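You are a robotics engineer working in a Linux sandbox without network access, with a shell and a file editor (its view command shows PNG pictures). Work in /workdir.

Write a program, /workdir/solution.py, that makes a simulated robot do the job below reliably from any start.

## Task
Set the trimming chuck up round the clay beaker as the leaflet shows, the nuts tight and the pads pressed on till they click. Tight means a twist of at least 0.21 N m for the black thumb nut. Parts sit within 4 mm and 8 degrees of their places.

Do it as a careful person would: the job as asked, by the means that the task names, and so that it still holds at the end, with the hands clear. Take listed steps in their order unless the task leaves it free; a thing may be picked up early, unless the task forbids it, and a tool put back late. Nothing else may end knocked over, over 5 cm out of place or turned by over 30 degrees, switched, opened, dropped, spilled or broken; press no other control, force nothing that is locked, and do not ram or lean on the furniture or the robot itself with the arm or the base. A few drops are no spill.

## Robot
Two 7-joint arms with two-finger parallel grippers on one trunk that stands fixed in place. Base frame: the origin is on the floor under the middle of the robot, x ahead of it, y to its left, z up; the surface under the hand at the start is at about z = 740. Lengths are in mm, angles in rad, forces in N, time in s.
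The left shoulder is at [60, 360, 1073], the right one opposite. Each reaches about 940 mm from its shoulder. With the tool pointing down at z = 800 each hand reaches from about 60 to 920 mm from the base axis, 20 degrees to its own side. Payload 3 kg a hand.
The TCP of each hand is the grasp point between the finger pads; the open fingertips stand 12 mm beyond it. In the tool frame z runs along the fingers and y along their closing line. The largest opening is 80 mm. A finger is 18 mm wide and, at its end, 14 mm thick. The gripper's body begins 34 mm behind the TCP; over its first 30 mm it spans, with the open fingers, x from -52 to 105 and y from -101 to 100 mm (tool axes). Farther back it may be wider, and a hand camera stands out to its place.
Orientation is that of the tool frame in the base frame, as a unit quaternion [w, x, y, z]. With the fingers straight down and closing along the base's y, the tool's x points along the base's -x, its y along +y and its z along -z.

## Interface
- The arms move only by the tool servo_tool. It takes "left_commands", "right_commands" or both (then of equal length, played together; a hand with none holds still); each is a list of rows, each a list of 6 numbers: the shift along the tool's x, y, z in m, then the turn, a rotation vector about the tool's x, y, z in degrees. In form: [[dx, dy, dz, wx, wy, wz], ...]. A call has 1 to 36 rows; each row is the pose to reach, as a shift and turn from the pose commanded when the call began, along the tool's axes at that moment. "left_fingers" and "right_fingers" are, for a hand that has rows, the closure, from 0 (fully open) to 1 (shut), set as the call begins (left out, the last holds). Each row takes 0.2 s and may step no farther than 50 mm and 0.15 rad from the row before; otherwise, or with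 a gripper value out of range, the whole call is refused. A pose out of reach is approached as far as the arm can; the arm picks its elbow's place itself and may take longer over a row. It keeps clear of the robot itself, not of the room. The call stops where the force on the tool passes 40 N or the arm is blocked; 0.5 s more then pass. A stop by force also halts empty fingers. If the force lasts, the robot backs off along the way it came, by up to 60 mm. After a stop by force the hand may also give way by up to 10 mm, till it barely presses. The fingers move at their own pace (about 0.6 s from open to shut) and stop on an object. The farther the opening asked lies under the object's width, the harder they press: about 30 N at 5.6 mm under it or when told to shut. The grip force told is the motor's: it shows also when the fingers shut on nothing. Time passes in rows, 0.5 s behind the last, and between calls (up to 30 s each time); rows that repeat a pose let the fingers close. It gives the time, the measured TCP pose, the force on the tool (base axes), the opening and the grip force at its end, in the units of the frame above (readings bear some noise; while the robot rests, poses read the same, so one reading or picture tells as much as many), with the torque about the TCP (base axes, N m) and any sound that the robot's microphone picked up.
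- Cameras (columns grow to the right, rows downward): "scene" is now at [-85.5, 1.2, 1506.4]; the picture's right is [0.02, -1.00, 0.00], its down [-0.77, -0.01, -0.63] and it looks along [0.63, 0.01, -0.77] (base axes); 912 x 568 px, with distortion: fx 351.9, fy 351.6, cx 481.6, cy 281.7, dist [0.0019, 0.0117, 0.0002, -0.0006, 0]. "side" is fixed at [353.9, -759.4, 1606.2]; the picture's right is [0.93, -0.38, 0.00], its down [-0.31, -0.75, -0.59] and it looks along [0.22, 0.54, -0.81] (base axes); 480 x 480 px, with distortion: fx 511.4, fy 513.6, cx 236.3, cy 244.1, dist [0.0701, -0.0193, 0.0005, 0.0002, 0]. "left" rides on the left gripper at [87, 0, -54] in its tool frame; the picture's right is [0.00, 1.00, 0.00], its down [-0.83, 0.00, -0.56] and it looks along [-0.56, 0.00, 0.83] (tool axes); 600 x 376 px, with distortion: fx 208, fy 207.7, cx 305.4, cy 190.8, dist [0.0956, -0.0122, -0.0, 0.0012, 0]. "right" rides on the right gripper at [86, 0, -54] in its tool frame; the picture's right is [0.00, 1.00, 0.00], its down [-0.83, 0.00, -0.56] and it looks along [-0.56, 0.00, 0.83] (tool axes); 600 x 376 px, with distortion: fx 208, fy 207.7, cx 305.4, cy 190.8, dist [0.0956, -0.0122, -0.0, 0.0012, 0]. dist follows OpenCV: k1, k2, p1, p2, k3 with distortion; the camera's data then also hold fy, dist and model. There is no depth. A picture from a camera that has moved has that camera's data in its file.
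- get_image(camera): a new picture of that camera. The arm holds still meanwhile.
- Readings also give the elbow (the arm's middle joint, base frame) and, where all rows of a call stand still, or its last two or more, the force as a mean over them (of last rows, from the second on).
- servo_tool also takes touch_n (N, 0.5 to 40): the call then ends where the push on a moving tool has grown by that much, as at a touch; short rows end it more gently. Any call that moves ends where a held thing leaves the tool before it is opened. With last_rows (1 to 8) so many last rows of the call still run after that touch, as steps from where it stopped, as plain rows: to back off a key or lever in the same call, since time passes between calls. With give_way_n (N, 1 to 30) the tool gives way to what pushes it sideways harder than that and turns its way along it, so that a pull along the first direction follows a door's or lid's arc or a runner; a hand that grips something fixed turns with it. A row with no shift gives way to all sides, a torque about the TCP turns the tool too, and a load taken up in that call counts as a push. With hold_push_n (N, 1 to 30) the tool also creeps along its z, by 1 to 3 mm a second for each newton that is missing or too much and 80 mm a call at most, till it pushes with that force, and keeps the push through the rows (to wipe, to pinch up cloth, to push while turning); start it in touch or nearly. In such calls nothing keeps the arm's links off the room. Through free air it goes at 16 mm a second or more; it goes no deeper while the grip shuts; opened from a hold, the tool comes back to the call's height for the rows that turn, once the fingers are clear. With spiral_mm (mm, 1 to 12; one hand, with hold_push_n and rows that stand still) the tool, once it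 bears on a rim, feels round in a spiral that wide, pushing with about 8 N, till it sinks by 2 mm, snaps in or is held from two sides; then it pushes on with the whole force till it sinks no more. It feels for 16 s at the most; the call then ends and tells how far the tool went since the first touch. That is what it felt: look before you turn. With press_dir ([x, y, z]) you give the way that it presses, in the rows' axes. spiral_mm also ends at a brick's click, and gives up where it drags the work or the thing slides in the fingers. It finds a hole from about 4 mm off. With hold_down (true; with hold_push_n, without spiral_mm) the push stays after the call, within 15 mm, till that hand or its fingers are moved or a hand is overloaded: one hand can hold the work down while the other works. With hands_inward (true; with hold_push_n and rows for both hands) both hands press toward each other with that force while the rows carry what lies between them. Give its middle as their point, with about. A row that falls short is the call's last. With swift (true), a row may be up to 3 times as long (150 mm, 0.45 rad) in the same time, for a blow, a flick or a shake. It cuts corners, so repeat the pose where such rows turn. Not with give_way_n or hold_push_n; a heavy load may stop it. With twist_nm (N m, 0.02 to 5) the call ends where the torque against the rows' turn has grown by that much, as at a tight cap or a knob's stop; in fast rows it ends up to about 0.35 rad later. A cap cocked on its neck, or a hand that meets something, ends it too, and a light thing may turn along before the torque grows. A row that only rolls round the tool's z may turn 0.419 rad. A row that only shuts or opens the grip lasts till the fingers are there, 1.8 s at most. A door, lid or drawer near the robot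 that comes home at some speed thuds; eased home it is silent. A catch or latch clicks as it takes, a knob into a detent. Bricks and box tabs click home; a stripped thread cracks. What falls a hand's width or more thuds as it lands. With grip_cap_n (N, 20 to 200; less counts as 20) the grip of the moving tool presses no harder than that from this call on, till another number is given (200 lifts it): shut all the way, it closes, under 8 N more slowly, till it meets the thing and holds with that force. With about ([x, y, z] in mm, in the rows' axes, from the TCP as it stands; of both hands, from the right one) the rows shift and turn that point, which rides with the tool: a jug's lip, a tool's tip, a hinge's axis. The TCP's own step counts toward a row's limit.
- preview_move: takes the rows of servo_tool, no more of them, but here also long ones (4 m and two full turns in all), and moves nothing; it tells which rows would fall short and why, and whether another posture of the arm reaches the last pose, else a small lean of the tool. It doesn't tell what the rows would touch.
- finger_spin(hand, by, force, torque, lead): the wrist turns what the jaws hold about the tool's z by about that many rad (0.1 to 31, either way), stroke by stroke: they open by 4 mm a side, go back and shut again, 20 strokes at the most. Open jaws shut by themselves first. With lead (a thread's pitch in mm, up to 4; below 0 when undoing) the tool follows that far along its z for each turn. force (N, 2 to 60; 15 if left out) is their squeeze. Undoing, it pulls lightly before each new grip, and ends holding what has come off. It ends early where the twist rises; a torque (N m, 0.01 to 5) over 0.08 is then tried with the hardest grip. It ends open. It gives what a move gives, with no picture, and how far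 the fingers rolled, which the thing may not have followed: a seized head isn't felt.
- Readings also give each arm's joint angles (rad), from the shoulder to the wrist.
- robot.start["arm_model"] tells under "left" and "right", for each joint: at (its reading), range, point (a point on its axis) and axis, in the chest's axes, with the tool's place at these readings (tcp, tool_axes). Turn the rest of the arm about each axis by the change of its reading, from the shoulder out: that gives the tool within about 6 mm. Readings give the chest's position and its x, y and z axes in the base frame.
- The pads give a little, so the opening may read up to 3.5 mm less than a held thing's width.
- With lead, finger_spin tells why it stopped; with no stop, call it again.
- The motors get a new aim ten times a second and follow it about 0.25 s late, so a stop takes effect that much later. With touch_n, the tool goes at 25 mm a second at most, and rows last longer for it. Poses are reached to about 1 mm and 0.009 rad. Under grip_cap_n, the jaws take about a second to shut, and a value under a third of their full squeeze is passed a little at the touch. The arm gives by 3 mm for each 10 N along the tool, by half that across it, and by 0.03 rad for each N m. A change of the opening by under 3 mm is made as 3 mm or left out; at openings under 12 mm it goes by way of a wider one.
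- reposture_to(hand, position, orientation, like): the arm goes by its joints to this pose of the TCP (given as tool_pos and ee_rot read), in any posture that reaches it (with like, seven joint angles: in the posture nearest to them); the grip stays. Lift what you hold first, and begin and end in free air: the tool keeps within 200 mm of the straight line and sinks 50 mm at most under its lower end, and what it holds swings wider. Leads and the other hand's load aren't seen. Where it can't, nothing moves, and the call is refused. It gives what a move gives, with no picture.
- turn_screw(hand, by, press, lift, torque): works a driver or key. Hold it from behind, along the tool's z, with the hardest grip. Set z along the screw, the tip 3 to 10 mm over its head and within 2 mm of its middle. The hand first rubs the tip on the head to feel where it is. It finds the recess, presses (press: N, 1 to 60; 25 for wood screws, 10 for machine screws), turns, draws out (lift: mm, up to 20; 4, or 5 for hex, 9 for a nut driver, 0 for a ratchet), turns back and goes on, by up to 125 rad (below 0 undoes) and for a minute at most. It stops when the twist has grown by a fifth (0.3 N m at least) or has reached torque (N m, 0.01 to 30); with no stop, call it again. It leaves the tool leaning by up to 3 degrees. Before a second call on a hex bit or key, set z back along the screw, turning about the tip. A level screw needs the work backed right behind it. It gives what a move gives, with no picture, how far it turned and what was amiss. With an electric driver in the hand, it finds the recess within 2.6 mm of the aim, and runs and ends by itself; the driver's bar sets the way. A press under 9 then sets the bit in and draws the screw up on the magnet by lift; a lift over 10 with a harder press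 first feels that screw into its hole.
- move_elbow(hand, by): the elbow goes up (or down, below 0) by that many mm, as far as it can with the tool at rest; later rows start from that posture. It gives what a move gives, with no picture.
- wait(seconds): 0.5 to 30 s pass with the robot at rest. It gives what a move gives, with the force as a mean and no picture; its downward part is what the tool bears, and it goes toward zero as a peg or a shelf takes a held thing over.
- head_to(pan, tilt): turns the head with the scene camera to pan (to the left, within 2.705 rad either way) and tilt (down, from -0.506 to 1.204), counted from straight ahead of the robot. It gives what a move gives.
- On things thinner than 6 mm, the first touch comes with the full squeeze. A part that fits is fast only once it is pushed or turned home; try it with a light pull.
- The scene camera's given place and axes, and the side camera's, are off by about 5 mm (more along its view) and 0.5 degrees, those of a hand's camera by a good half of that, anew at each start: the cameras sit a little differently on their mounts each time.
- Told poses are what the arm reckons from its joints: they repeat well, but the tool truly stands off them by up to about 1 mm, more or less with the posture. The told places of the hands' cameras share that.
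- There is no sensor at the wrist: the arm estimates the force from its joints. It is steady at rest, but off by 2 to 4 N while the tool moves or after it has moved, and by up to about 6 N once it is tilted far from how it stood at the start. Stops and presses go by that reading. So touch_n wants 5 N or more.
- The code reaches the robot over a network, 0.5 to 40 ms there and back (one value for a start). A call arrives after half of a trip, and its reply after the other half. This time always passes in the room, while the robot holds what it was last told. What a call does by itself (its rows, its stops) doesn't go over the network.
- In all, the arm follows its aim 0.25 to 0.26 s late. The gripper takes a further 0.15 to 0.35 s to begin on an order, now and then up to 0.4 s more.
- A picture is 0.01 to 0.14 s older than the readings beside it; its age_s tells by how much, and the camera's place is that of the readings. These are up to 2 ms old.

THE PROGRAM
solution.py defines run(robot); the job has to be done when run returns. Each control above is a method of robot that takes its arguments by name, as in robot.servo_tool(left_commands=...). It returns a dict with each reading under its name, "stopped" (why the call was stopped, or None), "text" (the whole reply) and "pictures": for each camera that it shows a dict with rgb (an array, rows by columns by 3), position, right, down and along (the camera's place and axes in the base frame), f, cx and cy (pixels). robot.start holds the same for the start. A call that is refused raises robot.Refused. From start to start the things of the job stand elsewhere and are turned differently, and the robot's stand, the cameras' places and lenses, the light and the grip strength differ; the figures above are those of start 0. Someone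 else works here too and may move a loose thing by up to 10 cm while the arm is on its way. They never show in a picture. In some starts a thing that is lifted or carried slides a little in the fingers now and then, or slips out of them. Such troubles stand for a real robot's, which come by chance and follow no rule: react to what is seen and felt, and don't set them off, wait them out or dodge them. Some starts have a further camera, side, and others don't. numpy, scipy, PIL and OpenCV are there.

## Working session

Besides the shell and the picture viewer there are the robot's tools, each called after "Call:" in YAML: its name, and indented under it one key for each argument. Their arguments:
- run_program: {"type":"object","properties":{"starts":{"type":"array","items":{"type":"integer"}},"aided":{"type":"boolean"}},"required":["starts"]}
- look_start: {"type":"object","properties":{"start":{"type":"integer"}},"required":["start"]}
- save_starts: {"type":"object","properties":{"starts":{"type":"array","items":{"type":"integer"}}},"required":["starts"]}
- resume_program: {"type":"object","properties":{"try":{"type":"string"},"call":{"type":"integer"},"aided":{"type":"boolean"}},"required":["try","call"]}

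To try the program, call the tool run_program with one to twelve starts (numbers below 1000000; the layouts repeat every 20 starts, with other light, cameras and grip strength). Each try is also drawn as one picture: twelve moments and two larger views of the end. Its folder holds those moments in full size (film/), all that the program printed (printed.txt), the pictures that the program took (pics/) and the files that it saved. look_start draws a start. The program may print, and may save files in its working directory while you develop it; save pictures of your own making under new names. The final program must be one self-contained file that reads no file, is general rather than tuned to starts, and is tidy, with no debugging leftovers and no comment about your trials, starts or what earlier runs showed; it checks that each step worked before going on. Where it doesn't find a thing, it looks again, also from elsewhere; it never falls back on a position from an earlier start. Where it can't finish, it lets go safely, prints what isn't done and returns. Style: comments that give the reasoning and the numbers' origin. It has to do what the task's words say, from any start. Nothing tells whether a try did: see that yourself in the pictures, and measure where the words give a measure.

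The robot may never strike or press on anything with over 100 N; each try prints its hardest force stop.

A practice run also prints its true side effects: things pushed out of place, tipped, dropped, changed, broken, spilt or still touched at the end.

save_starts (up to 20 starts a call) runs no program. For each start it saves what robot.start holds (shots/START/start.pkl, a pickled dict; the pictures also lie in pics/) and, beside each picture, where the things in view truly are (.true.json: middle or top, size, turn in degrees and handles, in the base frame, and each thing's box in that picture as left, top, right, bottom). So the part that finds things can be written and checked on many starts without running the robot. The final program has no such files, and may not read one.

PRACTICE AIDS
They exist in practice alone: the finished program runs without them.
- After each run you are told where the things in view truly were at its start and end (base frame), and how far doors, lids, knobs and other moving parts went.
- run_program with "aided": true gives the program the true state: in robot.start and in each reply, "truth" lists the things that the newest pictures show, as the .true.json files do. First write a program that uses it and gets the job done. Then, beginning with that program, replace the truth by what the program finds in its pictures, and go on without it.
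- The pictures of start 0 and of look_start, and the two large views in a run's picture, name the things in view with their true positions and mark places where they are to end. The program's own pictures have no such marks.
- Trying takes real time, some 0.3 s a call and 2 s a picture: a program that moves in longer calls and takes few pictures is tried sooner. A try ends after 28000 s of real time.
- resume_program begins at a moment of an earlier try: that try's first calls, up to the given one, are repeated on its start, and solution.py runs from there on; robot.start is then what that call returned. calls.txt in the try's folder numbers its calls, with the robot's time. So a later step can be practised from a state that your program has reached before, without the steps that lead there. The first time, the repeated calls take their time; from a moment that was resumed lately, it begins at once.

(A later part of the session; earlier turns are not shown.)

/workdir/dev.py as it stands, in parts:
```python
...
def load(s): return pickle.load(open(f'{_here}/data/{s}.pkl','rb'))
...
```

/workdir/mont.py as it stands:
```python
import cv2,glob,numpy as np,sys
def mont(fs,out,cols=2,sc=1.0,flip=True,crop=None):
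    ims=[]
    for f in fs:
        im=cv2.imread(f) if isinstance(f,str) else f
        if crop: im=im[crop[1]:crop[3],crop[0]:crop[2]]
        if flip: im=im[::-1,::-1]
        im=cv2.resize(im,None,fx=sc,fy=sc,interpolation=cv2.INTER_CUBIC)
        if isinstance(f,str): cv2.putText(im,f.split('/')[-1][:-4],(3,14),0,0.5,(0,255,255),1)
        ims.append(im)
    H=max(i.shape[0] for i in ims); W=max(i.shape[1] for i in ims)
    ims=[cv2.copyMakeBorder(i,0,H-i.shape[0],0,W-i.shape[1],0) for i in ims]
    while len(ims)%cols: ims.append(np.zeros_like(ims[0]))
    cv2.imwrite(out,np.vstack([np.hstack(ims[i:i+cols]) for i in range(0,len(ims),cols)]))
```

```bash
cd /workdir && cat src/60_planning.py; cat dbg.py; cat rep.py
```

```text
# ----------------------------------------------------------------------------
# Choosing grips. Everything on the bench stands on it, so a hand that is clear in some pose
# can also come straight down to that pose: only the end poses need checking.
# ----------------------------------------------------------------------------

# The arm takes the part with the tool at `pick` and the fingers opened so wide, and brings it to `frame`.
Plan = collections.namedtuple('Plan', 'cost arm part pick opening frame')
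RELEASE = 8  # the fingers open this much wider than a part to let it go


def clearance(points, bodies, within=15.0):
    return min([body.distance(points, within).min() for body in bodies], default=within)


def finger_tip_depth(pitch):
    """How far the pads' lowest corner (12 mm ahead of the TCP, 9 mm aside) lies under the TCP."""
    return 12 * np.cos(np.radians(pitch)) + 9 * abs(np.sin(np.radians(pitch)))


def reach_cost(arm, tool, obstacles):
    """What speaks against this tool pose for the arm and the hand's body; infinite if it can't be."""
    joints = arm.posture(tool)
    if joints is None:
        return np.inf
    _, points, axes = arm.chain(joints)
    # The wrist and the forearm lie within 60 mm of these points.
    wrist = np.vstack([points[4] + np.outer((-50, 0, 50), axes[5]), steps(points[4], points[3], 80)])
    room = min(clearance(wrist, obstacles, 75) - 60, clearance(to_world(tool, HAND_SKIN), obstacles))
    slack = np.minimum(joints - arm.model['range'][:, 0], arm.model['range'][:, 1] - joints).min()
    cost = 2 * ramp(-joints[3], -1.2, -0.85) + abs(joints[2]) + abs(joints[4]) / 3 + 2 * ramp(-slack, -0.5, -0.15)
    across = ramp(-arm.sign * tool[1, 3], 0, 400)  # toward the other arm, which waits on its own side
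    return np.inf if room < 4 else cost + 2 * across + 2 * ramp(-room, -12, -4)


def finger_room(tool, opening, obstacles):
    return clearance(to_world(tool, finger_skin(round(opening))), obstacles)


def grips(bench, part, pitches, rolls=(0,)):
    """Ways to hold the part, in groups that differ only in the side from which the hand comes."""
    kind, frame = part.kind, part.frame
    if kind is JAW:
        centres, sides = [(x, 0, kind.grips[0]) for x in (0, 15, -15, 28, -28)], (0, 180)
    else:
        # With its y level, the sides below include those from which a lying part can be held.
        frame = pose(frame[:3, 3], turn(Z, heading(part.axis)) @ turn(Y, angle(part.axis, Z)))
        centres, sides = [(0, 0, height) for height in kind.grips], range(0, 360, 15)
    choices = [((pitch / 17) ** 2 + 0.6 * rank + abs(roll) / 3, centre, pitch, roll)
               for rank, centre in enumerate(centres) for pitch in pitches for roll in rolls]
    for cost, centre, pitch, roll in sorted(choices):
        group = []
        for side in sides:
            tool = frame @ pose(centre + (finger_tip_depth(pitch) - 12) * Z, attitude(side, pitch) @ turn(X, roll))
            lean = angle(tool[:3, 2], -Z)
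            if lean > 62 or abs(tool[2, 1]) > 0.45:
                continue
            tips = to_world(tool, finger_skin(round(kind.width + 10)))
            tool[2, 3] += max(0, 1.2 - np.min(tips[:, 2] - bench.ground(tips)))
            line = to_local(tool, to_world(frame, np.linspace(*[(*centre[:2], end) for end in kind.band], 50)))
            held = np.mean((np.abs(line[:, 0]) < 9) & (line[:, 2] > -7) & (line[:, 2] < 12)) * np.ptp(kind.band)
            if held > min(4.5, 0.55 * np.ptp(kind.band)):
                group.append((lean / 40 + 2 * (1 - min(held / min(10, np.ptp(kind.band)), 1)), tool))
        yield cost, group


def best_picks(bench, arm, part, group):
    """The two cheapest tool poses of the group that the arm can take, as (cost, tool, opening)."""
    obstacles, near = bench.obstacles(), bench.things(part) + bench.bystanders + bench.floors[1:]
    if part.kind is WASHER:
        near = [body for body in near if body.shape is not PEG or np.linalg.norm(body.middle - part.middle) > 20]
    picks = []
    for cost, tool in group:
        rooms = [(finger_room(tool, part.kind.width + spare, near), spare) for spare in (12, 6)]
        # The pads may land up to a millimetre off, on a neighbour as on the part itself.
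        room, spare = max(rooms, key=lambda pair: min(pair[0], pair[1] / 2))
        if room > 1:
            cost += 2 * ramp(-min(room, spare / 2), -5, -1) + reach_cost(arm, tool, obstacles)
            picks.append((cost, tool, min(part.kind.width + spare, FULL_OPENING)))
    return sorted([pick for pick in picks if pick[0] < np.inf], key=lambda pick: pick[0])[:2]


def placing_cost(bench, arm, part, pick, frame, fall):
    """What speaks against bringing the part to this pose. It may be let go up to `fall` above it."""
    tool, obstacles = frame @ inverse(part.frame) @ pick, bench.obstacles(part)
    for height in np.arange(1, fall + 1.1, 2):
        room = finger_room(shifted(tool, height * Z), part.kind.width + RELEASE, obstacles)
        if room > 1:
            twist = abs(arm.bearing(tool)[0] - arm.bearing(pick)[0])
            return height / 3 + ramp(-room, -4, -1) + twist / 200 + reach_cost(arm, tool, obstacles)
    return np.inf


def turned_frames(frame, step):
    return [frame @ pose(rotation=turn(Z, yaw)) for yaw in range(0, 360, step)]


def plan_fitting(bench, arms, part, frame):
    """The best plan that takes the part straight to its place, or None."""
    kind, best = part.kind, None
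    steepest, fall = {POST: 50, PAD: 45, NUT: 40}.get(kind, 30), 0 if kind in (PAD, NUT) else 6
    frames = [frame] if kind is JAW else turned_frames(frame, 15)
    for base, group in grips(bench, part, range(-steepest, steepest + 1, 5)):
        if best and base + 1.5 > best.cost:
            break
        for arm in arms:
            for cost, pick, opening in best_picks(bench, arm, part, group):
                for end in frames if not best or base + cost < best.cost else ():
                    total = base + cost + placing_cost(bench, arm, part, pick, end, fall)
                    if total < (best.cost if best else np.inf):
                        best = Plan(total, arm, part, pick, opening, end)
    return best


def free_spots(bench, part, shunned):
    """Level places with room round them, away from the shunned things; roomy ones in easy reach first."""
    spots = [to_world(bench.board, (x, y, 0)) for x in range(-145, 110, 40) for y in range(-320, 321, 40)]
    if part.kind.width < 30 and part.kind is not JAW:
        spots += [to_world(bench.plate.frame @ station, (-95, 0, SEAT)) for station in STATIONS]
    others, ranked = [body for body in bench.things(part) if body is not bench.plate], []
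    for spot in spots:
        room = clearance(spot[None] + 8 * Z, others, 90)
        if spot[2] < PLATE_TOP:
            room = min(room, np.linalg.norm((spot - bench.plate.middle)[:2]) - 120)
        if room > max(part.shape.radius + 14, 32) and clearance(spot[None], shunned, 130) >= 130:
            ranked.append((np.hypot(spot[0] - 520, spot[1] / 2) + np.linalg.norm(spot - part.middle) / 4 - 2 * room, spot))
    return [spot for _, spot in sorted(ranked, key=lambda pair: pair[0])]


def plans_to_lay_down(bench, arm, part, pick, opening, attitudes, spots):
    """Plans that put the part, held so, on one of the spots in one of these attitudes, turned as suits the arm."""
    for spot in spots[:6] + [spot for spot in spots[6:] if spot[2] > PLATE_TOP]:
        frames = [bench.rested(part.kind, spot, turn(Z, yaw) @ rotation).frame
                  for rotation in attitudes for yaw in range(0, 360, 30)]
        costs = [placing_cost(bench, arm, part, pick, frame, 0) for frame in frames]
        yield from (Plan(costs[i], arm, part, pick, opening, frames[i]) for i in np.argsort(costs)[:4] if costs[i] < 5)


def plans_to_shift(bench, arms, part, attitudes, rolls=(0,), shunned=()):
    """Plans that take the part up and put it on a free spot in one of these attitudes."""
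    spots = free_spots(bench, part, shunned)
    picks = [(base + cost, arm, pick, opening) for base, group in grips(bench, part, range(-140, 141, 10), rolls)
             for arm in arms for cost, pick, opening in best_picks(bench, arm, part, group)]

    def ease(pick):
        """The turn of the part is best shared evenly between the leans at both ends."""
        leans = [angle((rotation @ part.frame[:3, :3].T @ pick[2][:3, :3])[:, 2], -Z) for rotation in attitudes]
        return (angle(pick[2][:3, 2], -Z) ** 2 + min(leans) ** 2) / 17 ** 2 + pick[0] / 2

    for _, arm, pick, opening in sorted(picks, key=ease)[:8]:
        yield from plans_to_lay_down(bench, arm, part, pick, opening, attitudes, spots)


def plans_to_prepare(bench, arms, parts, frame):
    """Plans for parts that can't go straight to their place: they get a better pose, or more room."""
    upright, lying = [np.eye(3)], [turn(Y, 90)]

    def leads_on(plan, onward):
        before, plan.part.frame = plan.part.frame, plan.frame
        found = onward(plan.part)
        plan.part.frame = before
        return found

    def fits(part):
        return plan_fitting(bench, arms, part, frame) is not None

    def fits_or_stands(part):
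        return fits(part) or any(plans_to_shift(bench, arms, part, upright))

    for part in parts:
        if part.kind is not POST:
            plans = itertools.islice(plans_to_shift(bench, arms, part, upright), 8)
            yield from (plan for plan in plans if leads_on(plan, fits))
    for part in parts:
        neighbours = sorted((body for body in bench.loose if body is not part and body.kind not in (POST, WASHER)),
                            key=lambda body: np.linalg.norm(body.middle - part.middle) - body.shape.radius)
        for other in neighbours:
            if np.linalg.norm(other.middle - part.middle) < 70 + 1.5 * other.shape.radius:
                yield from plans_to_shift(bench, arms, other, upright, shunned=[part])
    for part in parts:
        if angle(part.axis, Z) > 50 and part.kind is not JAW:
            plans = itertools.islice(plans_to_shift(bench, arms, part, lying), 12)
            yield from (plan for plan in plans if leads_on(plan, fits_or_stands))
    # Last, a grip that sits askew will do to bring a part into the open as it is.
    for part in parts:
        yield from plans_to_shift(bench, arms, part, [part.frame[:3, :3]], rolls=(-15, 15))


def nut_grip(foot, yaw, pitch):
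    """The pads, 19 mm long, cover the nut's rim both where its thread begins and where it ends."""
    return pose(foot + (NUT.grips[0] + 3 + finger_tip_depth(pitch) - 12) * Z, attitude(yaw, pitch))


def plan_strokes(bench, arms, nut, foot):
    """An arm, a pitch, and the yaws from and to which it can turn the nut about its stud; or None."""
    obstacles, best = bench.obstacles(nut), (-np.inf, None)
    for pitch, arm in itertools.product(sorted(range(-30, 31, 5), key=abs), arms):
        if best[0] > 140 - 2 * abs(pitch) and pitch:
            break
        yaws = arm.easy_yaw(foot) + np.arange(160, -161, -10)  # clockwise is toward lower yaws
        costs = np.array([reach_cost(arm, nut_grip(foot, yaw, pitch), obstacles) for yaw in yaws])
        for first, last in itertools.combinations(range(len(yaws)), 2):
            worth = 10 * (last - first) - 2 * abs(pitch) - 15 * costs[first:last + 1].max() - abs(first + last - 32) / 9
            if 4 <= last - first <= 16 and worth > best[0]:
                best = worth, (arm, pitch, yaws[first], yaws[last])
    return best[1]


def plan_push(bench, arms, point):
    """An arm, and the tool pose in which its shut fingertips stand on the point."""
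    choices = []
    for arm, yaw, pitch in itertools.product(arms, range(0, 360, 30), (0, 10, -10)):
        tool = pose(point, attitude(yaw, pitch)) @ pose(-12 * Z)
        way = np.linalg.norm(arm.tool[:3, 3] - point) / 200 + abs(arm.bearing(tool)[0] - arm.bearing(arm.tool)[0]) / 200
        choices.append((reach_cost(arm, tool, bench.obstacles()) + abs(pitch) / 3 + way, arm, tool))
    return min(choices, key=lambda choice: choice[0])[1:]


def plan_looks(bench, arms, part):
    """Two arms and tool poses from which the part is seen closely, plainly and from different sides."""
    others, obstacles = bench.things(part), bench.obstacles()
    points = to_world(part.frame, part.shape.edges(coarse=True)[::7, :3])
    choices = []
    for arm, yaw, ahead in itertools.product(arms, range(0, 360, 30), (0, 50, 100, -40)):
        for height in (40, 65, 90, 120):
            tool = pose(part.middle + (height + part.shape.radius) * Z, attitude(yaw)) @ pose(ahead * X)
            eye = to_world(tool, arm.mount[:3, 3])
            cost = np.linalg.norm(eye - part.middle) / 40 + angle(part.middle - eye, tool[:3, :3] @ arm.mount[:3, 2]) / 15
            choices.append((cost + abs(arm.bearing(tool)[0] - arm.easy_yaw(tool[:3, 3])) / 100, arm, tool, eye))

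    @functools.cache
    def hindrance(index):
        _, arm, tool, eye = choices[index]
        if clearance(to_world(tool, arm.skin(FULL_OPENING)), obstacles) < 15:
            return np.inf
        return reach_cost(arm, tool, obstacles) + 8 * hidden(eye, points, others).mean()

    def cheapest(extra):
        best = np.inf, None
        for cost, index in sorted((choice[0] + extra(choice), index) for index, choice in enumerate(choices)):
            if cost < best[0]:
                best = min(best, (cost + hindrance(index), index), key=lambda pair: pair[0])
        if best[1] is None:
            raise Mishap(f'the {part.kind.name} is out of reach')
        return choices[best[1]]

    first = cheapest(lambda choice: 0)
    side = (first[3] - part.middle) * (1, 1, 0)
    second = cheapest(lambda choice: abs(angle((choice[3] - part.middle) * (1, 1, 0), side) - 90) / 12
                      + 3 * (choice[1] is not first[1]))
    return first[1:3], second[1:3]


# ---- development logging (not part of the final program)
import sys as _sys, time as _time, pickle as _pickle
np.set_printoptions(precision=1,suppress=True,linewidth=200)
_LOG=open('log.txt','w'); _N=[0,0]; _ST={'depth':0,'truth':None}
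def log(*a): print(f'{_N[0]:4d}'+' '*_ST['depth'],*a,file=_LOG,flush=True)
def _nm(x):
    if isinstance(x,Plan): return f'{x.arm.side} {x.part.kind.name} at {x.part.middle} cost {x.cost:.1f} lean {angle(x.pick[:3,2],-Z):.0f} b {angle((inverse(x.part.frame)@x.pick)[:3,2],-Z):.0f} open {x.opening} to {x.frame[:3,3]}'
    if isinstance(x,Body): return f'{x.kind.name if x.kind else "-"}{x.middle} t{angle(x.axis,Z):.0f}'
    if isinstance(x,Arm): return x.side
    if isinstance(x,Place): return f'{x.kind.name}@{x.frame[:3,3]}'
    if isinstance(x,(float,np.floating)): return f'{x:.2f}'
    if isinstance(x,(View,np.ndarray)): return ''
    return str(x)[:60]
def _wrap(cls,name):
    f=getattr(cls,name)
    def g(self,*a,**k):
        log('>',name,*map(_nm,a)); _ST['depth']+=1; t=_time.process_time()
        try:
            r=f(self,*a,**k)
            if r is not None: log('=',_nm(r),*([_nm(a[0])] if name=='inspect' else []),*_AG[:4]); _AG.clear()
            return r
        except Exception as e: log('!!',repr(e),*_AG[:6]); _AG.clear(); raise
        finally: _ST['depth']-=1
    setattr(cls,name,g)
for _n in ('take_stock','inspect','calibrate'): _wrap(Lookout,_n)
for _n in ('move_toward','take','put','confirm','tighten','click_home','lay_down'): _wrap(Job,_n)
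def _tight(self,nut,place,f=Job.tighten):
    _ST['st']=[]
    try: return f(self,nut,place)
    finally: log('strokes',''.join(_ST['st']),'nut z',nut.frame[2,3].round(1))
Job.tighten=_tight
def _look(self,arm,*more,f=Job.look_at_chuck):
    b=[x.frame.copy() for x in (self.bench.plate,*more) if x.shape]; v=f(self,arm,*more); B=self.bench
    o=B.things()+([arm.held()] if arm.load else [])
    log('chuck',*[f'{x.kind.name if x.kind else "plate"} {strain_of(x.frame,f0,x.shape.middle)} a{agreement(x,[v],[y for y in o if y is not x]):.2f}' for x,f0 in zip(dict.fromkeys(x for x in (B.plate,*more) if x.shape),b)])
    return v
Job.look_at_chuck=_look
def _hold(self,arm,view,f=Job.measure_hold):
    b=arm.load.frame; f(self,arm,view); h=arm.held(); t=''
    if h.kind is PAD: h.shape=Shape(Squashed(*PAD.shape.solids, arm.load.frame[1, :3], min(arm.opening / PAD.width, 1)))
    if _ST['truth']:
        c=min(_ST['truth'],key=lambda t:np.linalg.norm(h.middle-t.get('centre',(0,0,0)))); t=f"truth {h.middle-c['centre']} tilt {angle(h.axis,Z):.1f}/{c.get('tilt')}" if np.linalg.norm(h.middle-c['centre'])<15 else ''
    log('hold',strain_of(arm.load.frame,b,h.shape.middle),f'a{agreement(h,[view]):.2f}',t)
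Job.measure_hold=_hold
def _score(self,body,views,f=Search.score):
    r=f(self,body,views)
    if _sys._getframe(1).f_code.co_name=='take': log('last look',f'{r:.2f}',_nm(body))
    return r
Search.score=_score
_AG=[]
def _agree(*a,f=agreement,**k):
    r=f(*a,**k); n=[_sys._getframe(i).f_code.co_name for i in (1,2)]
    if n[0]=='confirm' or n[0]=='<listcomp>' and n[1]=='confirm' or 'tighten' in n and n[0]=='<lambda>' or n[0]=='calibrate': _AG.append(f'{r:.2f}@{a[0].frame[2,3]:.0f}')
    return r
agreement=_agree
class _Robot:
    def __init__(s,r): s.r=r; s.start=r.start; s.Refused=r.Refused
    def __getattr__(s,name):
        def g(**k):
            _N[0]+=1
            r=getattr(s.r,name)(**k)
            if 'truth' in r: _ST['truth']=r['truth']
            if name=='get_image':
                _N[1]+=1; h=k['camera']; p=r['pictures'][h]
                if h!='scene' and _ST.get('job'):
                    J=_ST['job']; a=J.arms[h=='right']; B=J.bench
                    _pickle.dump(dict(pic={x:y for x,y in p.items() if x!='rgb'},jpg=cv2.imencode('.png',np.asarray(p['rgb']))[1],side=h,mount=a.mount,told=a.told_mount,white=a.white,opening=a.opening,truth=r.get('truth'),
                        load=a.load and (a.load.kind.name,a.load.frame),plate=B.plate.frame,board=B.board,loose=[(b.kind.name,b.frame) for b in B.loose],fitted=[(b.kind.name,b.frame) for b in B.fitted],n=_N[0]),_ST['pk']); _ST['pk'].flush()
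                log('. pic',_N[1],h); return r
            h='left' if 'left_commands' in k or k.get('hand')=='left' else 'right'
            ex=[l[:150] for l in r['text'].split('\n') if l.startswith(('heard','stopped')) or 'spiral' in l or 'short' in l or 'touch' in l]
            o={x:(round(y,2) if isinstance(y,float) else y) for x,y in k.items() if not x.endswith('commands') and x!='press_dir'}
            if 'twist_nm' in k: _ST.setdefault('st',[]).append('S' if r['stopped'] else '-')
            if name!='head_to': log('.',name[:5],h[0],len(k.get(h+'_commands',[])),f"t{r['t']:.0f}",np.array(r[h+'_tool_pos']),'F',np.array(r[h+'_force']),f"Tz{r[h+'_torque'][2]:.2f} w{r[h+'_opening']} y{heading(qp(r[h+'_ee_rot'])[:,1])-90:.2f}",o or '',ex or '')
            return r
        return g
def qp(q): return Rotation.from_quat([*q[1:],q[0]]).as_matrix()
def _init(self,robot,f=Lookout.__init__): f(self,robot); _ST['job']=self; _ST['pk']=open('views.pkl','wb')
Lookout.__init__=_init
def run(robot,f=run):
    t=_time.process_time()
    f(_Robot(robot)); print('calls',_N,'cpu',round(_time.process_time()-t))
# compact anomaly report of run logs
import sys,glob,re,numpy as np
for pat in sys.argv[1:]:
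  for d in sorted(glob.glob(f'runs/{pat}*')):
    try: L=open(d+'/log.txt').read().split('\n')
    except FileNotFoundError: print(d,'no log'); continue
    print('==',d); last=''; st=[]; insp={}; snap=[]; conf={}
    for i,l in enumerate(L):
        n=l[:4].strip(); t=l[4:].strip()
        if t.startswith('> take '): last=t[7:].split(' at ')[0]+' '+re.search(r'lean.* b \d+',t).group(0)
        if t.startswith('!!') and not L[i-1][4:].strip().startswith('!!'): print(' ',n,last,t[:200])
        if t.startswith('> lay_down'): print(' ',n,t[:130])
        if t.startswith('hold'):
            v=np.array(re.search(r'\[(.*?)\]',t).group(1).split(),float); a=float(re.search(r' a([\d.]+)',t).group(1)); m=re.search(r'truth \[(.*?)\] tilt ([\d.]+)/(\d+)',t)
            e=np.array(m.group(1).split(),float)-(.7,0,-.5) if m else np.zeros(3)
            if np.linalg.norm(v[:3])>1.8 or np.linalg.norm(v[3:])>3 or a<.42 or np.linalg.norm(e)>2 or m and abs(float(m.group(2))-float(m.group(3)))>3: print(' ',n,last,t)
        if t.startswith('chuck'):
            v=np.array(re.search(r'\[(.*?)\]',t).group(1).split(),float); a=min(map(float,re.findall(r' a([\d.]+)',t)))
            if np.linalg.norm(v[:3])>2 or a<.38: print(' ',n,last,t)
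        if 'spiral' in t: print(' ',n,last,'spiral',t[t.find("['"):][:120])
        elif 'stopped in' in t and 'twist_nm' not in t: print(' ',n,last,t[:230])
        if 'heard' in t:
            if 'snap' in t: snap.append(re.search(r"hold_push_n': (\d+)",t).group(1) if 'hold_push' in t else '?')
            else: print(' ',n,last,t[t.find("['"):][:100])
        if t.startswith('strokes'): st.append(t[8:].replace(' nut z ','@'))
        m=re.match(r'= (0\.\d+|-0\.\d+) ([a-z ]+)\[',t)
        if m: insp.setdefault(m.group(2),[]).append(float(m.group(1)))
        m=re.match(r'= ([a-z ]+)\[.*? (0\.\d+)@',t)
        if m: conf.setdefault(m.group(1),[]).append(float(m.group(2)))
    print('  nuts',*st,'snap',*snap,'| insp',*[f'{k[-4:]}{min(v):.2f}' for k,v in insp.items() if min(v)<.6],'| conf',*[f'{k[-4:]}{min(v):.2f}' for k,v in conf.items() if min(v)<.5],'| elbow',sum('move_' in l and '. ' in l[:14] for l in L))
```

```bash
cd /workdir && awk '{n=substr($0,1,4)+0; if (n>=778 && n<=797) print}' runs/015_start6/log.txt | cut -c1-260; echo ......; awk '{n=substr($0,1,4)+0; if (n>=620 && n<=636) print}' runs/015_start6/log.txt | cut -c1-260
```

```text
 778   . pic 105 right
 778   chuck plate [ 0.6 -0.  -0.1 -0.  -0.  -0.1] a0.55
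 778   hold [ 0.1  0.1 -0.1  0.   0.1 -0. ] a0.74 
 779   . servo r 2 t1228 [667.8  55.9 845.1] F [-0.1 -0.7 -2.1] Tz-0.02 w27.2 y13.04  
 780   . servo r 12 t1231 [667.3  56.  841. ] F [-3.6 -3.2  6.3] Tz0.10 w27.2 y13.04 {'hold_push_n': 7} 
 781   . servo r 35 t1234 [666.8  55.5 828.8] F [ 0.4 -1.1 -0.2] Tz0.01 w27.2 y13.05 {'hold_push_n': 8, 'spiral_mm': 3} ['the right tool went since the first touch: [-0.6, -0.3, -12.2]', 'stopped in row 11 (right hand): it sank and bears again, or is held from
 782   . servo r 1 t1235 [666.8  55.5 828.7] F [ 0.9 -0.9 -1.1] Tz0.01 w37.2 y13.01 {'right_fingers': 0.54} 
 783   . servo r 6 t1236 [666.5  55.9 858.4] F [-1.  -0.5 -3.4] Tz-0.29 w37.2 y13.01  
 783  > confirm right thumb nut@[670.   56.5 810.8]
 784   . servo r 2 t1238 [666.5  55.9 858.4] F [-1.  -0.5 -3.3] Tz-0.28 w54.2 y13.01 {'right_fingers': 0.32} 
 785   . pic 106 right
 785   chuck plate [-0.2 -0.1  0.1 -0.  -0.  -0.3] a0.53
 785   = thumb nut[669.9  56.4 819.9] t0 0.67@812 0.35@814 0.19@818 0.21@822
 785  = thumb nut[669.9  56.4 819.9] t0
 785 > tighten thumb nut[669.9  56.4 819.9] t0 thumb nut@[670.2  56.7 810.9]
 786  . servo r 1 t1239 [666.4  55.2 877.9] F [ 0.4 -1.7 -1.9] Tz-0.01 w54.2 y13.01  
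 787  . servo r 18 t1242 [ 511.4 -289.1  971.7] F [-0.6 -1.  -2.3] Tz-0.18 w54.2 y6.20  ['right hand out of reach, approached as far as the arm can: row 10 (row 10: joint 5, 6 at its end (1 is at the shoulder); short by 10.0 mm and 0.017 ra']
 788  . servo r 9 t1243 [ 510.2 -291.7  972.6] F [-0.4 -0.9 -3.5] Tz-0.19 w54.2 y6.20  ['right hand out of reach, approached as far as the arm can: row 1 (row 1: joint 5, 6 at its end (1 is at the shoulder); short by 33.0 mm and 0.035 rad)']
 789  . servo r 9 t1243 [ 508.8 -294.3  973.4] F [-0.4 -1.6 -3. ] Tz-0.07 w54.2 y6.20  ['right hand out of reach, approached as far as the arm can: row 1 (row 1: joint 5, 6 at its end (1 is at the shoulder); short by 33.0 mm and 0.035 rad)']
 790  . servo r 9 t1244 [ 507.  -296.6  973.4] F [-0.5 -0.7 -2.6] Tz-0.06 w54.2 y6.20  ['right hand out of reach, approached as far as the arm can: row 1 (row 1: joint 5, 6 at its end (1 is at the shoulder); short by 33.0 mm and 0.035 rad)']
 791  . servo r 8 t1245 [ 506.1 -298.8  973.6] F [-1.1 -1.1 -2. ] Tz-0.13 w54.2 y6.20  ['right hand out of reach, approached as far as the arm can: row 1 (row 1: joint 5, 6 at its end (1 is at the shoulder); short by 38.0 mm and 0.035 rad)']
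 792  . servo r 8 t1246 [ 504.9 -300.8  974.4] F [-0.7 -1.  -2.2] Tz-0.24 w54.2 y6.20  ['right hand out of reach, approached as far as the arm can: row 1 (row 1: joint 5, 6 at its end (1 is at the shoulder); short by 37.0 mm and 0.035 rad)']
 792  !! Mishap('the arm did not get there')
 792 strokes  nut z 811.6
 792 > take_stock
 792 > tighten thumb nut[669.9  56.4 819.9] t0 thumb nut@[670.2  56.7 810.9]
 793  . servo r 8 t1247 [ 504.  -303.4  974.7] F [-0.6 -0.5 -2.1] Tz-0.21 w54.2 y6.20  ['right hand out of reach, approached as far as the arm can: row 1 (row 1: joint 5, 6 at its end (1 is at the shoulder); short by 37.0 mm and 0.035 rad)']
 794  . servo r 8 t1247 [ 503.2 -305.5  974.7] F [-0.8  0.2 -1.5] Tz-0.24 w54.2 y6.20  ['right hand out of reach, approached as far as the arm can: row 1 (row 1: joint 5, 6 at its end (1 is at the shoulder); short by 37.0 mm and 0.035 rad)']
 795  . servo r 8 t1248 [ 501.6 -307.4  974.6] F [-0.7  0.1 -1.5] Tz-0.37 w54.2 y6.20  ['right hand out of reach, approached as far as the arm can: row 1 (row 1: joint 5, 6 at its end (1 is at the shoulder); short by 36.0 mm and 0.035 rad)']
 796  . servo r 8 t1249 [ 500.3 -309.6  974.9] F [ 0.2  1.  -0.8] Tz-0.24 w54.2 y5.73  ['right hand out of reach, approached as far as the arm can: row 1 (row 1: joint 5, 6 at its end (1 is at the shoulder); short by 36.0 mm and 0.035 rad)']
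 797  . servo r 8 t1250 [ 499.5 -312.   974.8] F [ 0.1  0.8 -1.2] Tz-0.21 w54.2 y5.73  ['right hand out of reach, approached as far as the arm can: row 1 (row 1: joint 5, 6 at its end (1 is at the shoulder); short by 36.0 mm and 0.035 rad)']
......
 620  . servo r 1 t942 [ 667.4 -106.4  851.8] F [ 0.1 -1.8  0.7] Tz0.07 w39.2 y-212.63  
 621  . pic 101 right
 621  chuck plate [-0.6 -0.2 -0.1  0.  -0.  -0.4] a0.62
 622  . servo r 7 t944 [ 666.7 -106.2  821. ] F [-1.4  0.   0.5] Tz0.14 w39.2 y-212.16 {'touch_n': 9} 
 623  . servo r 2 t945 [ 666.2 -106.5  821.9] F [-2.   0.7 -0.8] Tz0.06 w39.2 y-212.63  
 624  . servo r 1 t946 [ 666.3 -106.1  822. ] F [-1.4  2.1 -0.5] Tz0.07 w27.8 y-212.63 {'grip_cap_n': 200, 'right_fingers': 1.0} 
 625  . servo r 20 t950 [ 668.3 -106.7  821.2] F [ 6.2  2.  -0.8] Tz0.03 w27.8 y-12.05 {'twist_nm': 0.3} 
 626  . servo r 1 t952 [ 668.2 -106.8  821.1] F [-0.3  0.1 -0.8] Tz0.01 w38.8 y-11.93 {'right_fingers': 0.51} 
 627  . servo r 20 t956 [ 664.4 -105.4  820.3] F [ 0.4 -0.2 -1.1] Tz-0.03 w38.8 y-212.52  
 628  . servo r 2 t957 [ 666.8 -107.3  820.5] F [ 0.7 -0.4 -1.1] Tz-0.01 w38.8 y-212.27  
 629  . servo r 1 t958 [ 666.7 -106.8  820.9] F [-0.2 -1.  -1.4] Tz0.04 w30.0 y-212.41 {'grip_cap_n': 200, 'right_fingers': 1.0} ['stopped in row 1 (right hand): the force on the tool passed its limit at 40 N (the readings are from after the stop); the command
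 630  . servo r 20 t963 [ 666.8 -106.7  820.4] F [-1.1  0.4 -1.8] Tz-0.04 w30.2 y-12.52 {'twist_nm': 0.3} 
 631  . servo r 1 t964 [ 666.9 -106.6  820.4] F [-1.1  0.5 -1.8] Tz-0.05 w39.2 y-12.40 {'right_fingers': 0.51} 
 632  . servo r 21 t969 [ 665.9 -105.9  821.3] F [ 1.  -0.7 -2.3] Tz-0.13 w39.2 y-212.16  
 633  . servo r 2 t970 [ 667.  -106.2  821.3] F [ 0.1  0.4 -2. ] Tz-0.10 w39.2 y-212.27  
 634  . servo r 1 t971 [ 666.4 -106.5  821.2] F [-1.1 -0.9 -1.8] Tz0.00 w28.2 y-212.27 {'grip_cap_n': 200, 'right_fingers': 1.0} 
 635  . servo r 20 t975 [ 667.  -106.8  820.6] F [-0.5 -1.3 -1.2] Tz-0.11 w28.0 y-12.86 {'twist_nm': 0.3} 
 636  . servo r 1 t976 [ 666.9 -105.8  821.1] F [ 0.3  0.6 -1.8] Tz-0.16 w39.0 y-12.52 {'right_fingers': 0.51} 
```

```bash
cd /workdir && ls runs/015_start6 | head -20; sed -n 786,792p runs/015_start6/calls.txt | cut -c1-400; grep -n "629 " runs/015_start6/log.txt | cut -c1-600; python - <<'E'
import pickle,numpy as np
np.set_printoptions(precision=2,suppress=True,linewidth=200)
import glob
s=pickle.load(open(glob.glob('shots/6/start.pkl')[0],'rb'))
for k,v in s['arm_model']['right'].items(): print(k,np.array(v).tolist())
E
awk '{n=substr($0,1,4)+0; if (n>=750 && n<=778) print}' runs/015_start6/log.txt | cut -c1-170
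```

```text
calls.txt
film
film.png
log.txt
pics
printed.txt
solution.py
views.pkl
786 1239.3 s servo_tool
787 1242.0 s servo_tool
788 1242.7 s servo_tool
789 1243.4 s servo_tool
790 1244.1 s servo_tool
791 1244.9 s servo_tool
792 1245.6 s servo_tool
569: 425   . servo r 2 t629 [668.6  56.6 841.7] F [-1.8 -1.8 -3.2] Tz-0.10 w49.0 y-19.34 {'right_fingers': 0.39} 
807: 629  . servo r 1 t958 [ 666.7 -106.8  820.9] F [-0.2 -1.  -1.4] Tz0.04 w30.0 y-212.41 {'grip_cap_n': 200, 'right_fingers': 1.0} ['stopped in row 1 (right hand): the force on the tool passed its limit at 40 N (the readings are from after the stop); the commanded pose is now the me']
at [0.14853, 0.02147, 0.07906, 2.12441, -0.00297, 0.99554, 0.22881]
range [[-2.86234, 2.86234], [-1.72788, 1.72788], [-2.86234, 2.86234], [0.10472, 3.03687], [-2.86234, 2.86234], [-0.57596, 3.12414], [-3.64774, 2.07694]]
point [[60.0, -360.0, 0.0], [60.0, -360.0, 0.0], [66.7, -359.0, 315.9], [147.1, -340.4, 314.2], [504.6, -257.3, 174.6], [504.6, -257.3, 174.6], [590.4, -237.4, 67.6]]
axis [[0.0, 0.0, 1.0], [-0.148, 0.989, 0.0], [0.0212, 0.0032, 0.9998], [-0.2257, 0.9742, 0.0017], [0.8173, 0.1903, -0.5439], [-0.2273, 0.9738, -0.0007], [0.0003, -0.0007, -1.0]]
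slides [False, False, False, False, False, False, False]
tcp [590.4, -237.4, -32.4]
tool_axes [[-1.0, -0.0004, -0.0003], [-0.0004, 1.0, -0.0007], [0.0003, -0.0007, -1.0]]
 750  . servo r 2 t1188 [ 666.6 -106.5  821.9] F [ 3.3  0.3 -2.9] Tz-0.23 w27.2 y-218.90  
 751  . servo r 2 t1189 [ 666.6 -106.4  821.9] F [ 2.8 -0.3 -2.3] Tz0.21 w27.2 y-221.22  
 752  . servo r 1 t1190 [ 666.4 -106.4  821.9] F [ 0.8 -2.  -1.9] Tz-0.11 w39.2 y-221.73 {'right_fingers': 0.51} 
 753  . servo r 2 t1191 [ 666.5 -106.   821.8] F [ 0.4  0.2 -2. ] Tz-0.18 w39.2 y-212.05  
 754  . servo r 6 t1192 [ 666.7 -106.3  851.4] F [-0.1 -0.3 -2.2] Tz-0.26 w39.2 y-212.27  
 755  . servo r 2 t1194 [ 666.8 -106.3  851.4] F [-0.2 -0.4 -2.3] Tz-0.25 w60.2 y-212.27 {'right_fingers': 0.25} 
 756  . pic 102 right
 756  chuck plate [-0.5 -0.4 -0.1  0.  -0.  -0.3] a0.63
 756  = True 0.69@803 0.72@804 0.24@809
 756 strokes -------S------S nut z 804.1
 756 > move_toward thumb nut@[668.4  56.8 810.9]
 756  > take right thumb nut at [ 527.5 -407.   753.2] cost 11.0 lean 50 b 40 open 41 to [668.4  56.8 810.9]
 757   . servo r 2 t1195 [ 666.6 -106.6  891.4] F [-0.8 -0.5 -2.7] Tz-0.21 w60.2 y-212.27  
 758   . servo r 18 t1200 [ 602.2 -241.2  892.3] F [-0.4 -0.2 -2.1] Tz-0.05 w41.2 y28.11 {'right_fingers': 0.49} 
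 759   . servo r 18 t1204 [ 539.9 -377.   891.6] F [-1.3 -1.1 -1.6] Tz-0.09 w41.2 y-102.41 {'right_fingers': 0.49} 
 760   . servo r 5 t1205 [ 521.7 -414.5  892.4] F [-0.2 -0.1 -2.9] Tz-0.17 w41.2 y-127.90 {'right_fingers': 0.49} 
 761   . servo r 6 t1207 [ 521.5 -414.7  791.6] F [-0.7  0.1 -1.4] Tz-0.15 w41.2 y-128.13  
 762   . servo r 2 t1208 [ 521.5 -414.7  791.8] F [-0.4  0.1 -1.6] Tz-0.13 w41.2 y-128.11  
 763   . pic 103 right
 763   last look 0.76 thumb nut[ 527.2 -407.   753.3] t90
 764   . servo r 2 t1209 [ 521.3 -415.   785.6] F [ 0.4 -0.3 -2. ] Tz-0.07 w41.2 y-127.72  
 765   . servo r 6 t1211 [ 521.9 -414.9  756.1] F [ 0.3 -1.2 -2.9] Tz0.09 w41.2 y-127.53 {'touch_n': 9} 
 766   . servo r 2 t1212 [ 520.9 -414.   755.4] F [ 0.9 -0.5 -5.1] Tz-0.03 w41.2 y-128.06  
 767   . servo r 1 t1213 [ 520.9 -413.9  755.5] F [ 1.1 -0.6 -5.1] Tz-0.03 w27.2 y-128.06 {'grip_cap_n': 200, 'right_fingers': 1.0} 
 768   . servo r 5 t1214 [ 520.4 -414.7  781.6] F [ 2.  -1.3 -4.8] Tz0.12 w27.2 y-128.06  
 768  > put right thumb nut@[668.4  56.8 810.9] 
 769   . servo r 5 t1216 [ 520.9 -414.5  901.7] F [ 1.1 -1.2 -3.4] Tz0.06 w27.2 y-127.92  
 770   . servo r 18 t1220 [640.5 -29.9 902.6] F [ 0.2 -1.8 -2.1] Tz-0.03 w27.2 y-5.79  
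 771   . servo r 4 t1222 [665.7  57.  901.3] F [-0.8 -2.4 -2.4] Tz-0.08 w27.2 y13.62  
 772   . move_ r 0 t1222 [665.7  57.1 901.3] F [-0.3 -1.9 -2. ] Tz-0.14 w27.2 y13.62 {'hand': 'right', 'by': 200} 
 773   . servo r 3 t1224 [666.5  56.1 858.6] F [ 0.2 -1.3 -0.4] Tz-0.05 w27.2 y13.62  
 774   . servo r 1 t1224 [666.4  56.1 858.7] F [ 0.1 -1.1 -0.4] Tz-0.08 w27.2 y13.62  
 775   . pic 104 right
 775   chuck plate [ 0.7 -0.4  0.1 -0.  -0.  -0.1] a0.57
 775   hold [ 0.   0.1 -0.3  0.  -0.3 -0. ] a0.74 
 776   . servo r 3 t1226 [667.2  56.  846.8] F [-0.3 -1.9 -1.4] Tz0.07 w27.2 y13.04  
 777   . servo r 1 t1227 [667.2  56.1 846.9] F [-0.3 -1.9 -1.6] Tz0.07 w27.2 y13.04  
 778   . pic 105 right
 778   chuck plate [ 0.6 -0.  -0.1 -0.  -0.  -0.1] a0.55
 778   hold [ 0.1  0.1 -0.1  0.   0.1 -0. ] a0.74 
```

```bash
cd /workdir && grep -c "out of reach" runs/01[45]_*/log.txt; grep -c "move_ " runs/01[45]_*/log.txt
```

```text
runs/014_start14/log.txt:0
runs/015_start0/log.txt:0
runs/015_start1/log.txt:0
runs/015_start12/log.txt:0
runs/015_start13/log.txt:0
runs/015_start17/log.txt:0
runs/015_start19/log.txt:0
runs/015_start6/log.txt:66
runs/015_start7/log.txt:0
runs/014_start14/log.txt:3
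runs/015_start0/log.txt:4
runs/015_start1/log.txt:7
runs/015_start12/log.txt:7
runs/015_start13/log.txt:4
runs/015_start17/log.txt:2
runs/015_start19/log.txt:7
runs/015_start6/log.txt:3
runs/015_start7/log.txt:3
```

```bash
cd /workdir && cat vw.py; cat t_plan.py; cat shim.py; cat dev.py | head -40
```

```text
from dev import *
KINDS={k.name:k for k in (MAT,CONE,JAW,WASHER,NUT,POST,PAD,BEAKER,SPINNER)}
def loadv(run):
    f=open(glob.glob(f'runs/{run}*/views.pkl')[0],'rb'); out={}
    while True:
        try: e=pickle.load(f)
        except Exception: break
        out[e['n']]=e
    return out
def view_of(e):
    p=dict(e['pic'],rgb=cv2.imdecode(e['jpg'],1)); return View(p,told_camera(p)@inverse(e['told']),e['mount'],e['opening'],e['white'])
def bench_of(e):
    B=Bench(Body(PLATE,e['board'])); B.plate.frame=e['plate']
    B.loose=[Body(KINDS[n].shape,f,KINDS[n]) for n,f in e['loose']]; B.fitted=[Body(KINDS[n].shape,f,KINDS[n]) for n,f in e['fitted']]; return B
def held_of(e,v): return Body(KINDS[e['load'][0]].shape,v.tool@e['load'][1],KINDS[e['load'][0]])
def near(B,p): return min(B.loose+B.fitted,key=lambda b:np.linalg.norm(b.middle-p))
def tile(ims,out,cols=4,h=260):
    ims=[cv2.resize(i,(int(i.shape[1]*h/i.shape[0]),h)) for i in ims]; rows=[np.hstack(ims[i:i+cols]) for i in range(0,len(ims),cols)]; w=max(r.shape[1] for r in rows)
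    cv2.imwrite(out,np.vstack([np.pad(r,((0,0),(0,w-r.shape[1]),(0,0))) for r in rows]))
def crop(v,b,img=None,pad=25):
    uv=v.project(to_world(b.frame,b.shape.edges()[:,:3])); lo=np.maximum(uv.min(0)-pad,0).astype(int); hi=np.minimum(uv.max(0)+pad,v.size).astype(int)
    im=v.rgb[...,::-1] if img is None else np.repeat((255*img).astype(np.uint8)[...,None],3,2)
    return im[lo[1]:hi[1],lo[0]:hi[0]][::-1,::-1].copy()
from t_find import *
KW={w:k for k,w in WORD.items()}
def cached(s):
    c=pickle.load(open(f'data/bench{s}.pkl','rb')); B=Bench(Body(PLATE,c['plate']))
    for n,x in c['by']:
        if n=='leaflet': B.bystanders.append(Body(LEAFLET,x))
        else: h=Heap.__new__(Heap); h.__dict__=x; B.bystanders.append(Body(Shape(h),np.eye(4)))
    B.loose=[Body(KW[w].shape,f,KW[w]) for w,f in c['loose']]
    return B
def desc(p): return f'{p.arm.side[0]}{p.cost:.0f}' + (f'(b{angle((inverse(p.part.frame)@p.pick)[:3,2],-Z):.0f},l{angle(p.pick[:3,2],-Z):.0f})' if angle(p.pick[:3,2],-Z)>4 or angle((inverse(p.part.frame)@p.pick)[:3,2],-Z)>4 else '')
if __name__=='__main__':
  for s in map(int,sys.argv[1:]):
    B=cached(s); A=arms(s); out=''
    P=B.plate.frame; t0=time.time()
    st=lambda r,z:[P@S@pose((r,0,SEAT+z)) for S in STATIONS]
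    for k,fs in((MAT,st(0,0)[:1]),(CONE,st(0,12)[:1]),(JAW,st(71.8,0)),(WASHER,st(94.3,18)),(NUT,st(94.3,29)),(POST,st(42.7,0)),(PAD,st(42.7,54)),(BEAKER,st(0,12)[:1]),(SPINNER,st(0,94)[:1])):
        out+=' '+WORD[k][:3]+':'
        for f in fs:
            for tries in range(4):
                parts=[b for b in B.loose if b.kind is k]
                ps=[p for b in parts if (p:=plan_fitting(B,A,b,f))]
                if ps: break
                p=next(plans_to_prepare(B,A,parts,f),None)
                if not p: break
                out+='['+WORD[p.part.kind]+' '+desc(p)+f' to {(p.frame[:3,3]-P[:3,3]).round()} t{angle(p.frame[:3,2],Z):.0f}]'; p.part.frame=p.frame
            if not ps: out+='FAIL,'; b=parts[0]; print(s,WORD[k],b.middle-P[:3,3],b.axis)
            else: p=min(ps,key=lambda p:p.cost); out+=desc(p)+','; b=p.part
            B.loose.remove(b); b.frame=f; B.fitted.append(b)
            if k is NUT:
                b.frame=shifted(f,-7*Z); r=plan_strokes(B,A,b); out+=f'<{r[0].side[0]}{r[1]},{r[2]-r[3]:.0f}>' if r else '<NONE>'
    print(s,f'{time.time()-t0:.0f}s',out,flush=True)
np.set_printoptions(precision=2,suppress=True,linewidth=200)
def shim(robot,s):
    import pickle
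    st=pickle.load(open(f'/workdir/shots/{s}/start.pkl','rb')); now=robot.start; robot.start=st
    A=[Arm(robot,h) for h in('left','right')]
    for a in A: a.note(now); a.aim=a.tool
    return A
def say(tag,a):
    t=[l for l in a.reply['text'].split('\n') if not any(l.startswith(k) for k in('left','right','t:','chest','head','stops so'))]
    print(tag,a.reply['t'],a.tool[:3,3],'miss',strain_of(a.tool,a.aim,np.zeros(3)),'F',a.force,'Tz',a.reply[a.side+'_torque'][2],'open',a.opening,t)
import glob,pickle,sys,time
import numpy as np
np.set_printoptions(precision=2,suppress=True,linewidth=160)
import os
_here=os.path.dirname(os.path.abspath(__file__))
for _f in sorted(glob.glob(_here+'/src/*.py')): exec(compile(open(_f).read(),_f,'exec'))
from mont import mont
def load(s): return pickle.load(open(f'{_here}/data/{s}.pkl','rb'))
def qpose(p,q): return pose(p,Rotation.from_quat([q[1],q[2],q[3],q[0]]).as_matrix())
def draw(view,bodies,others=(),sc=4,pad=12,gamma=0.8,box=None):
    uvs=[view.project(to_world(b.frame,b.shape.edges()[view.visible_edges(b,others),:3])) for b in bodies]
    a=np.vstack(uvs)
    if len(a)==0: a=view.centre[None]
    lo=np.maximum(a.min(0)-pad,0).astype(int); hi=np.minimum(a.max(0)+pad,view.size).astype(int)
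    if box is not None: lo,hi=np.array(box[:2]),np.array(box[2:])
    im=(255*(view.rgb[lo[1]:hi[1],lo[0]:hi[0],::-1]/255)**gamma).astype(np.uint8)
    if sc<0: sc=-sc/max(hi-lo)
    im=cv2.resize(im,None,fx=sc,fy=sc,interpolation=cv2.INTER_CUBIC)
    for uv in uvs:
        for p in (uv-lo+0.5)*sc-0.5: cv2.circle(im,tuple(np.round(p*8).astype(int)),5,(0,255,0),-1,cv2.LINE_AA,3)
    return im[::-1,::-1].copy()
class FakeRobot:
    def __init__(s,d): s.start=dict(d['start']); s.start['pictures']={}
def setup(s,h):
    d=load(s); L=[e for e in d['log'] if e['cam']==h]
    ms=[inverse(qpose(e['pos'],e['rot']))@told_camera(e['pic']) for e in L]
    M=pose(np.mean([m[:3,3] for m in ms],0),Rotation.from_matrix([m[:3,:3] for m in ms]).mean().as_matrix())
    V=[]
    for e in L:
        v=View(e['pic'],told_camera(e['pic'])@inverse(M),M,e['opening']); v.tag=e['tag']; v.extra=e['extra']; V.append(v)
    return d,V,M
MO=pickle.load(open(_here+'/data/mounts.pkl','rb'))
def views(s,h):
    d,V,M=setup(s,h)
    for v in V: v.frame=v.tool@MO[s,h][0]
    return d,V
def arms(s):
    st=pickle.load(open(f'{_here}/shots/{s}/start.pkl','rb')); r=type('R',(),dict(start=st))
    return [Arm(r,h) for h in('left','right')]
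def on_level(self, uv, height):
```

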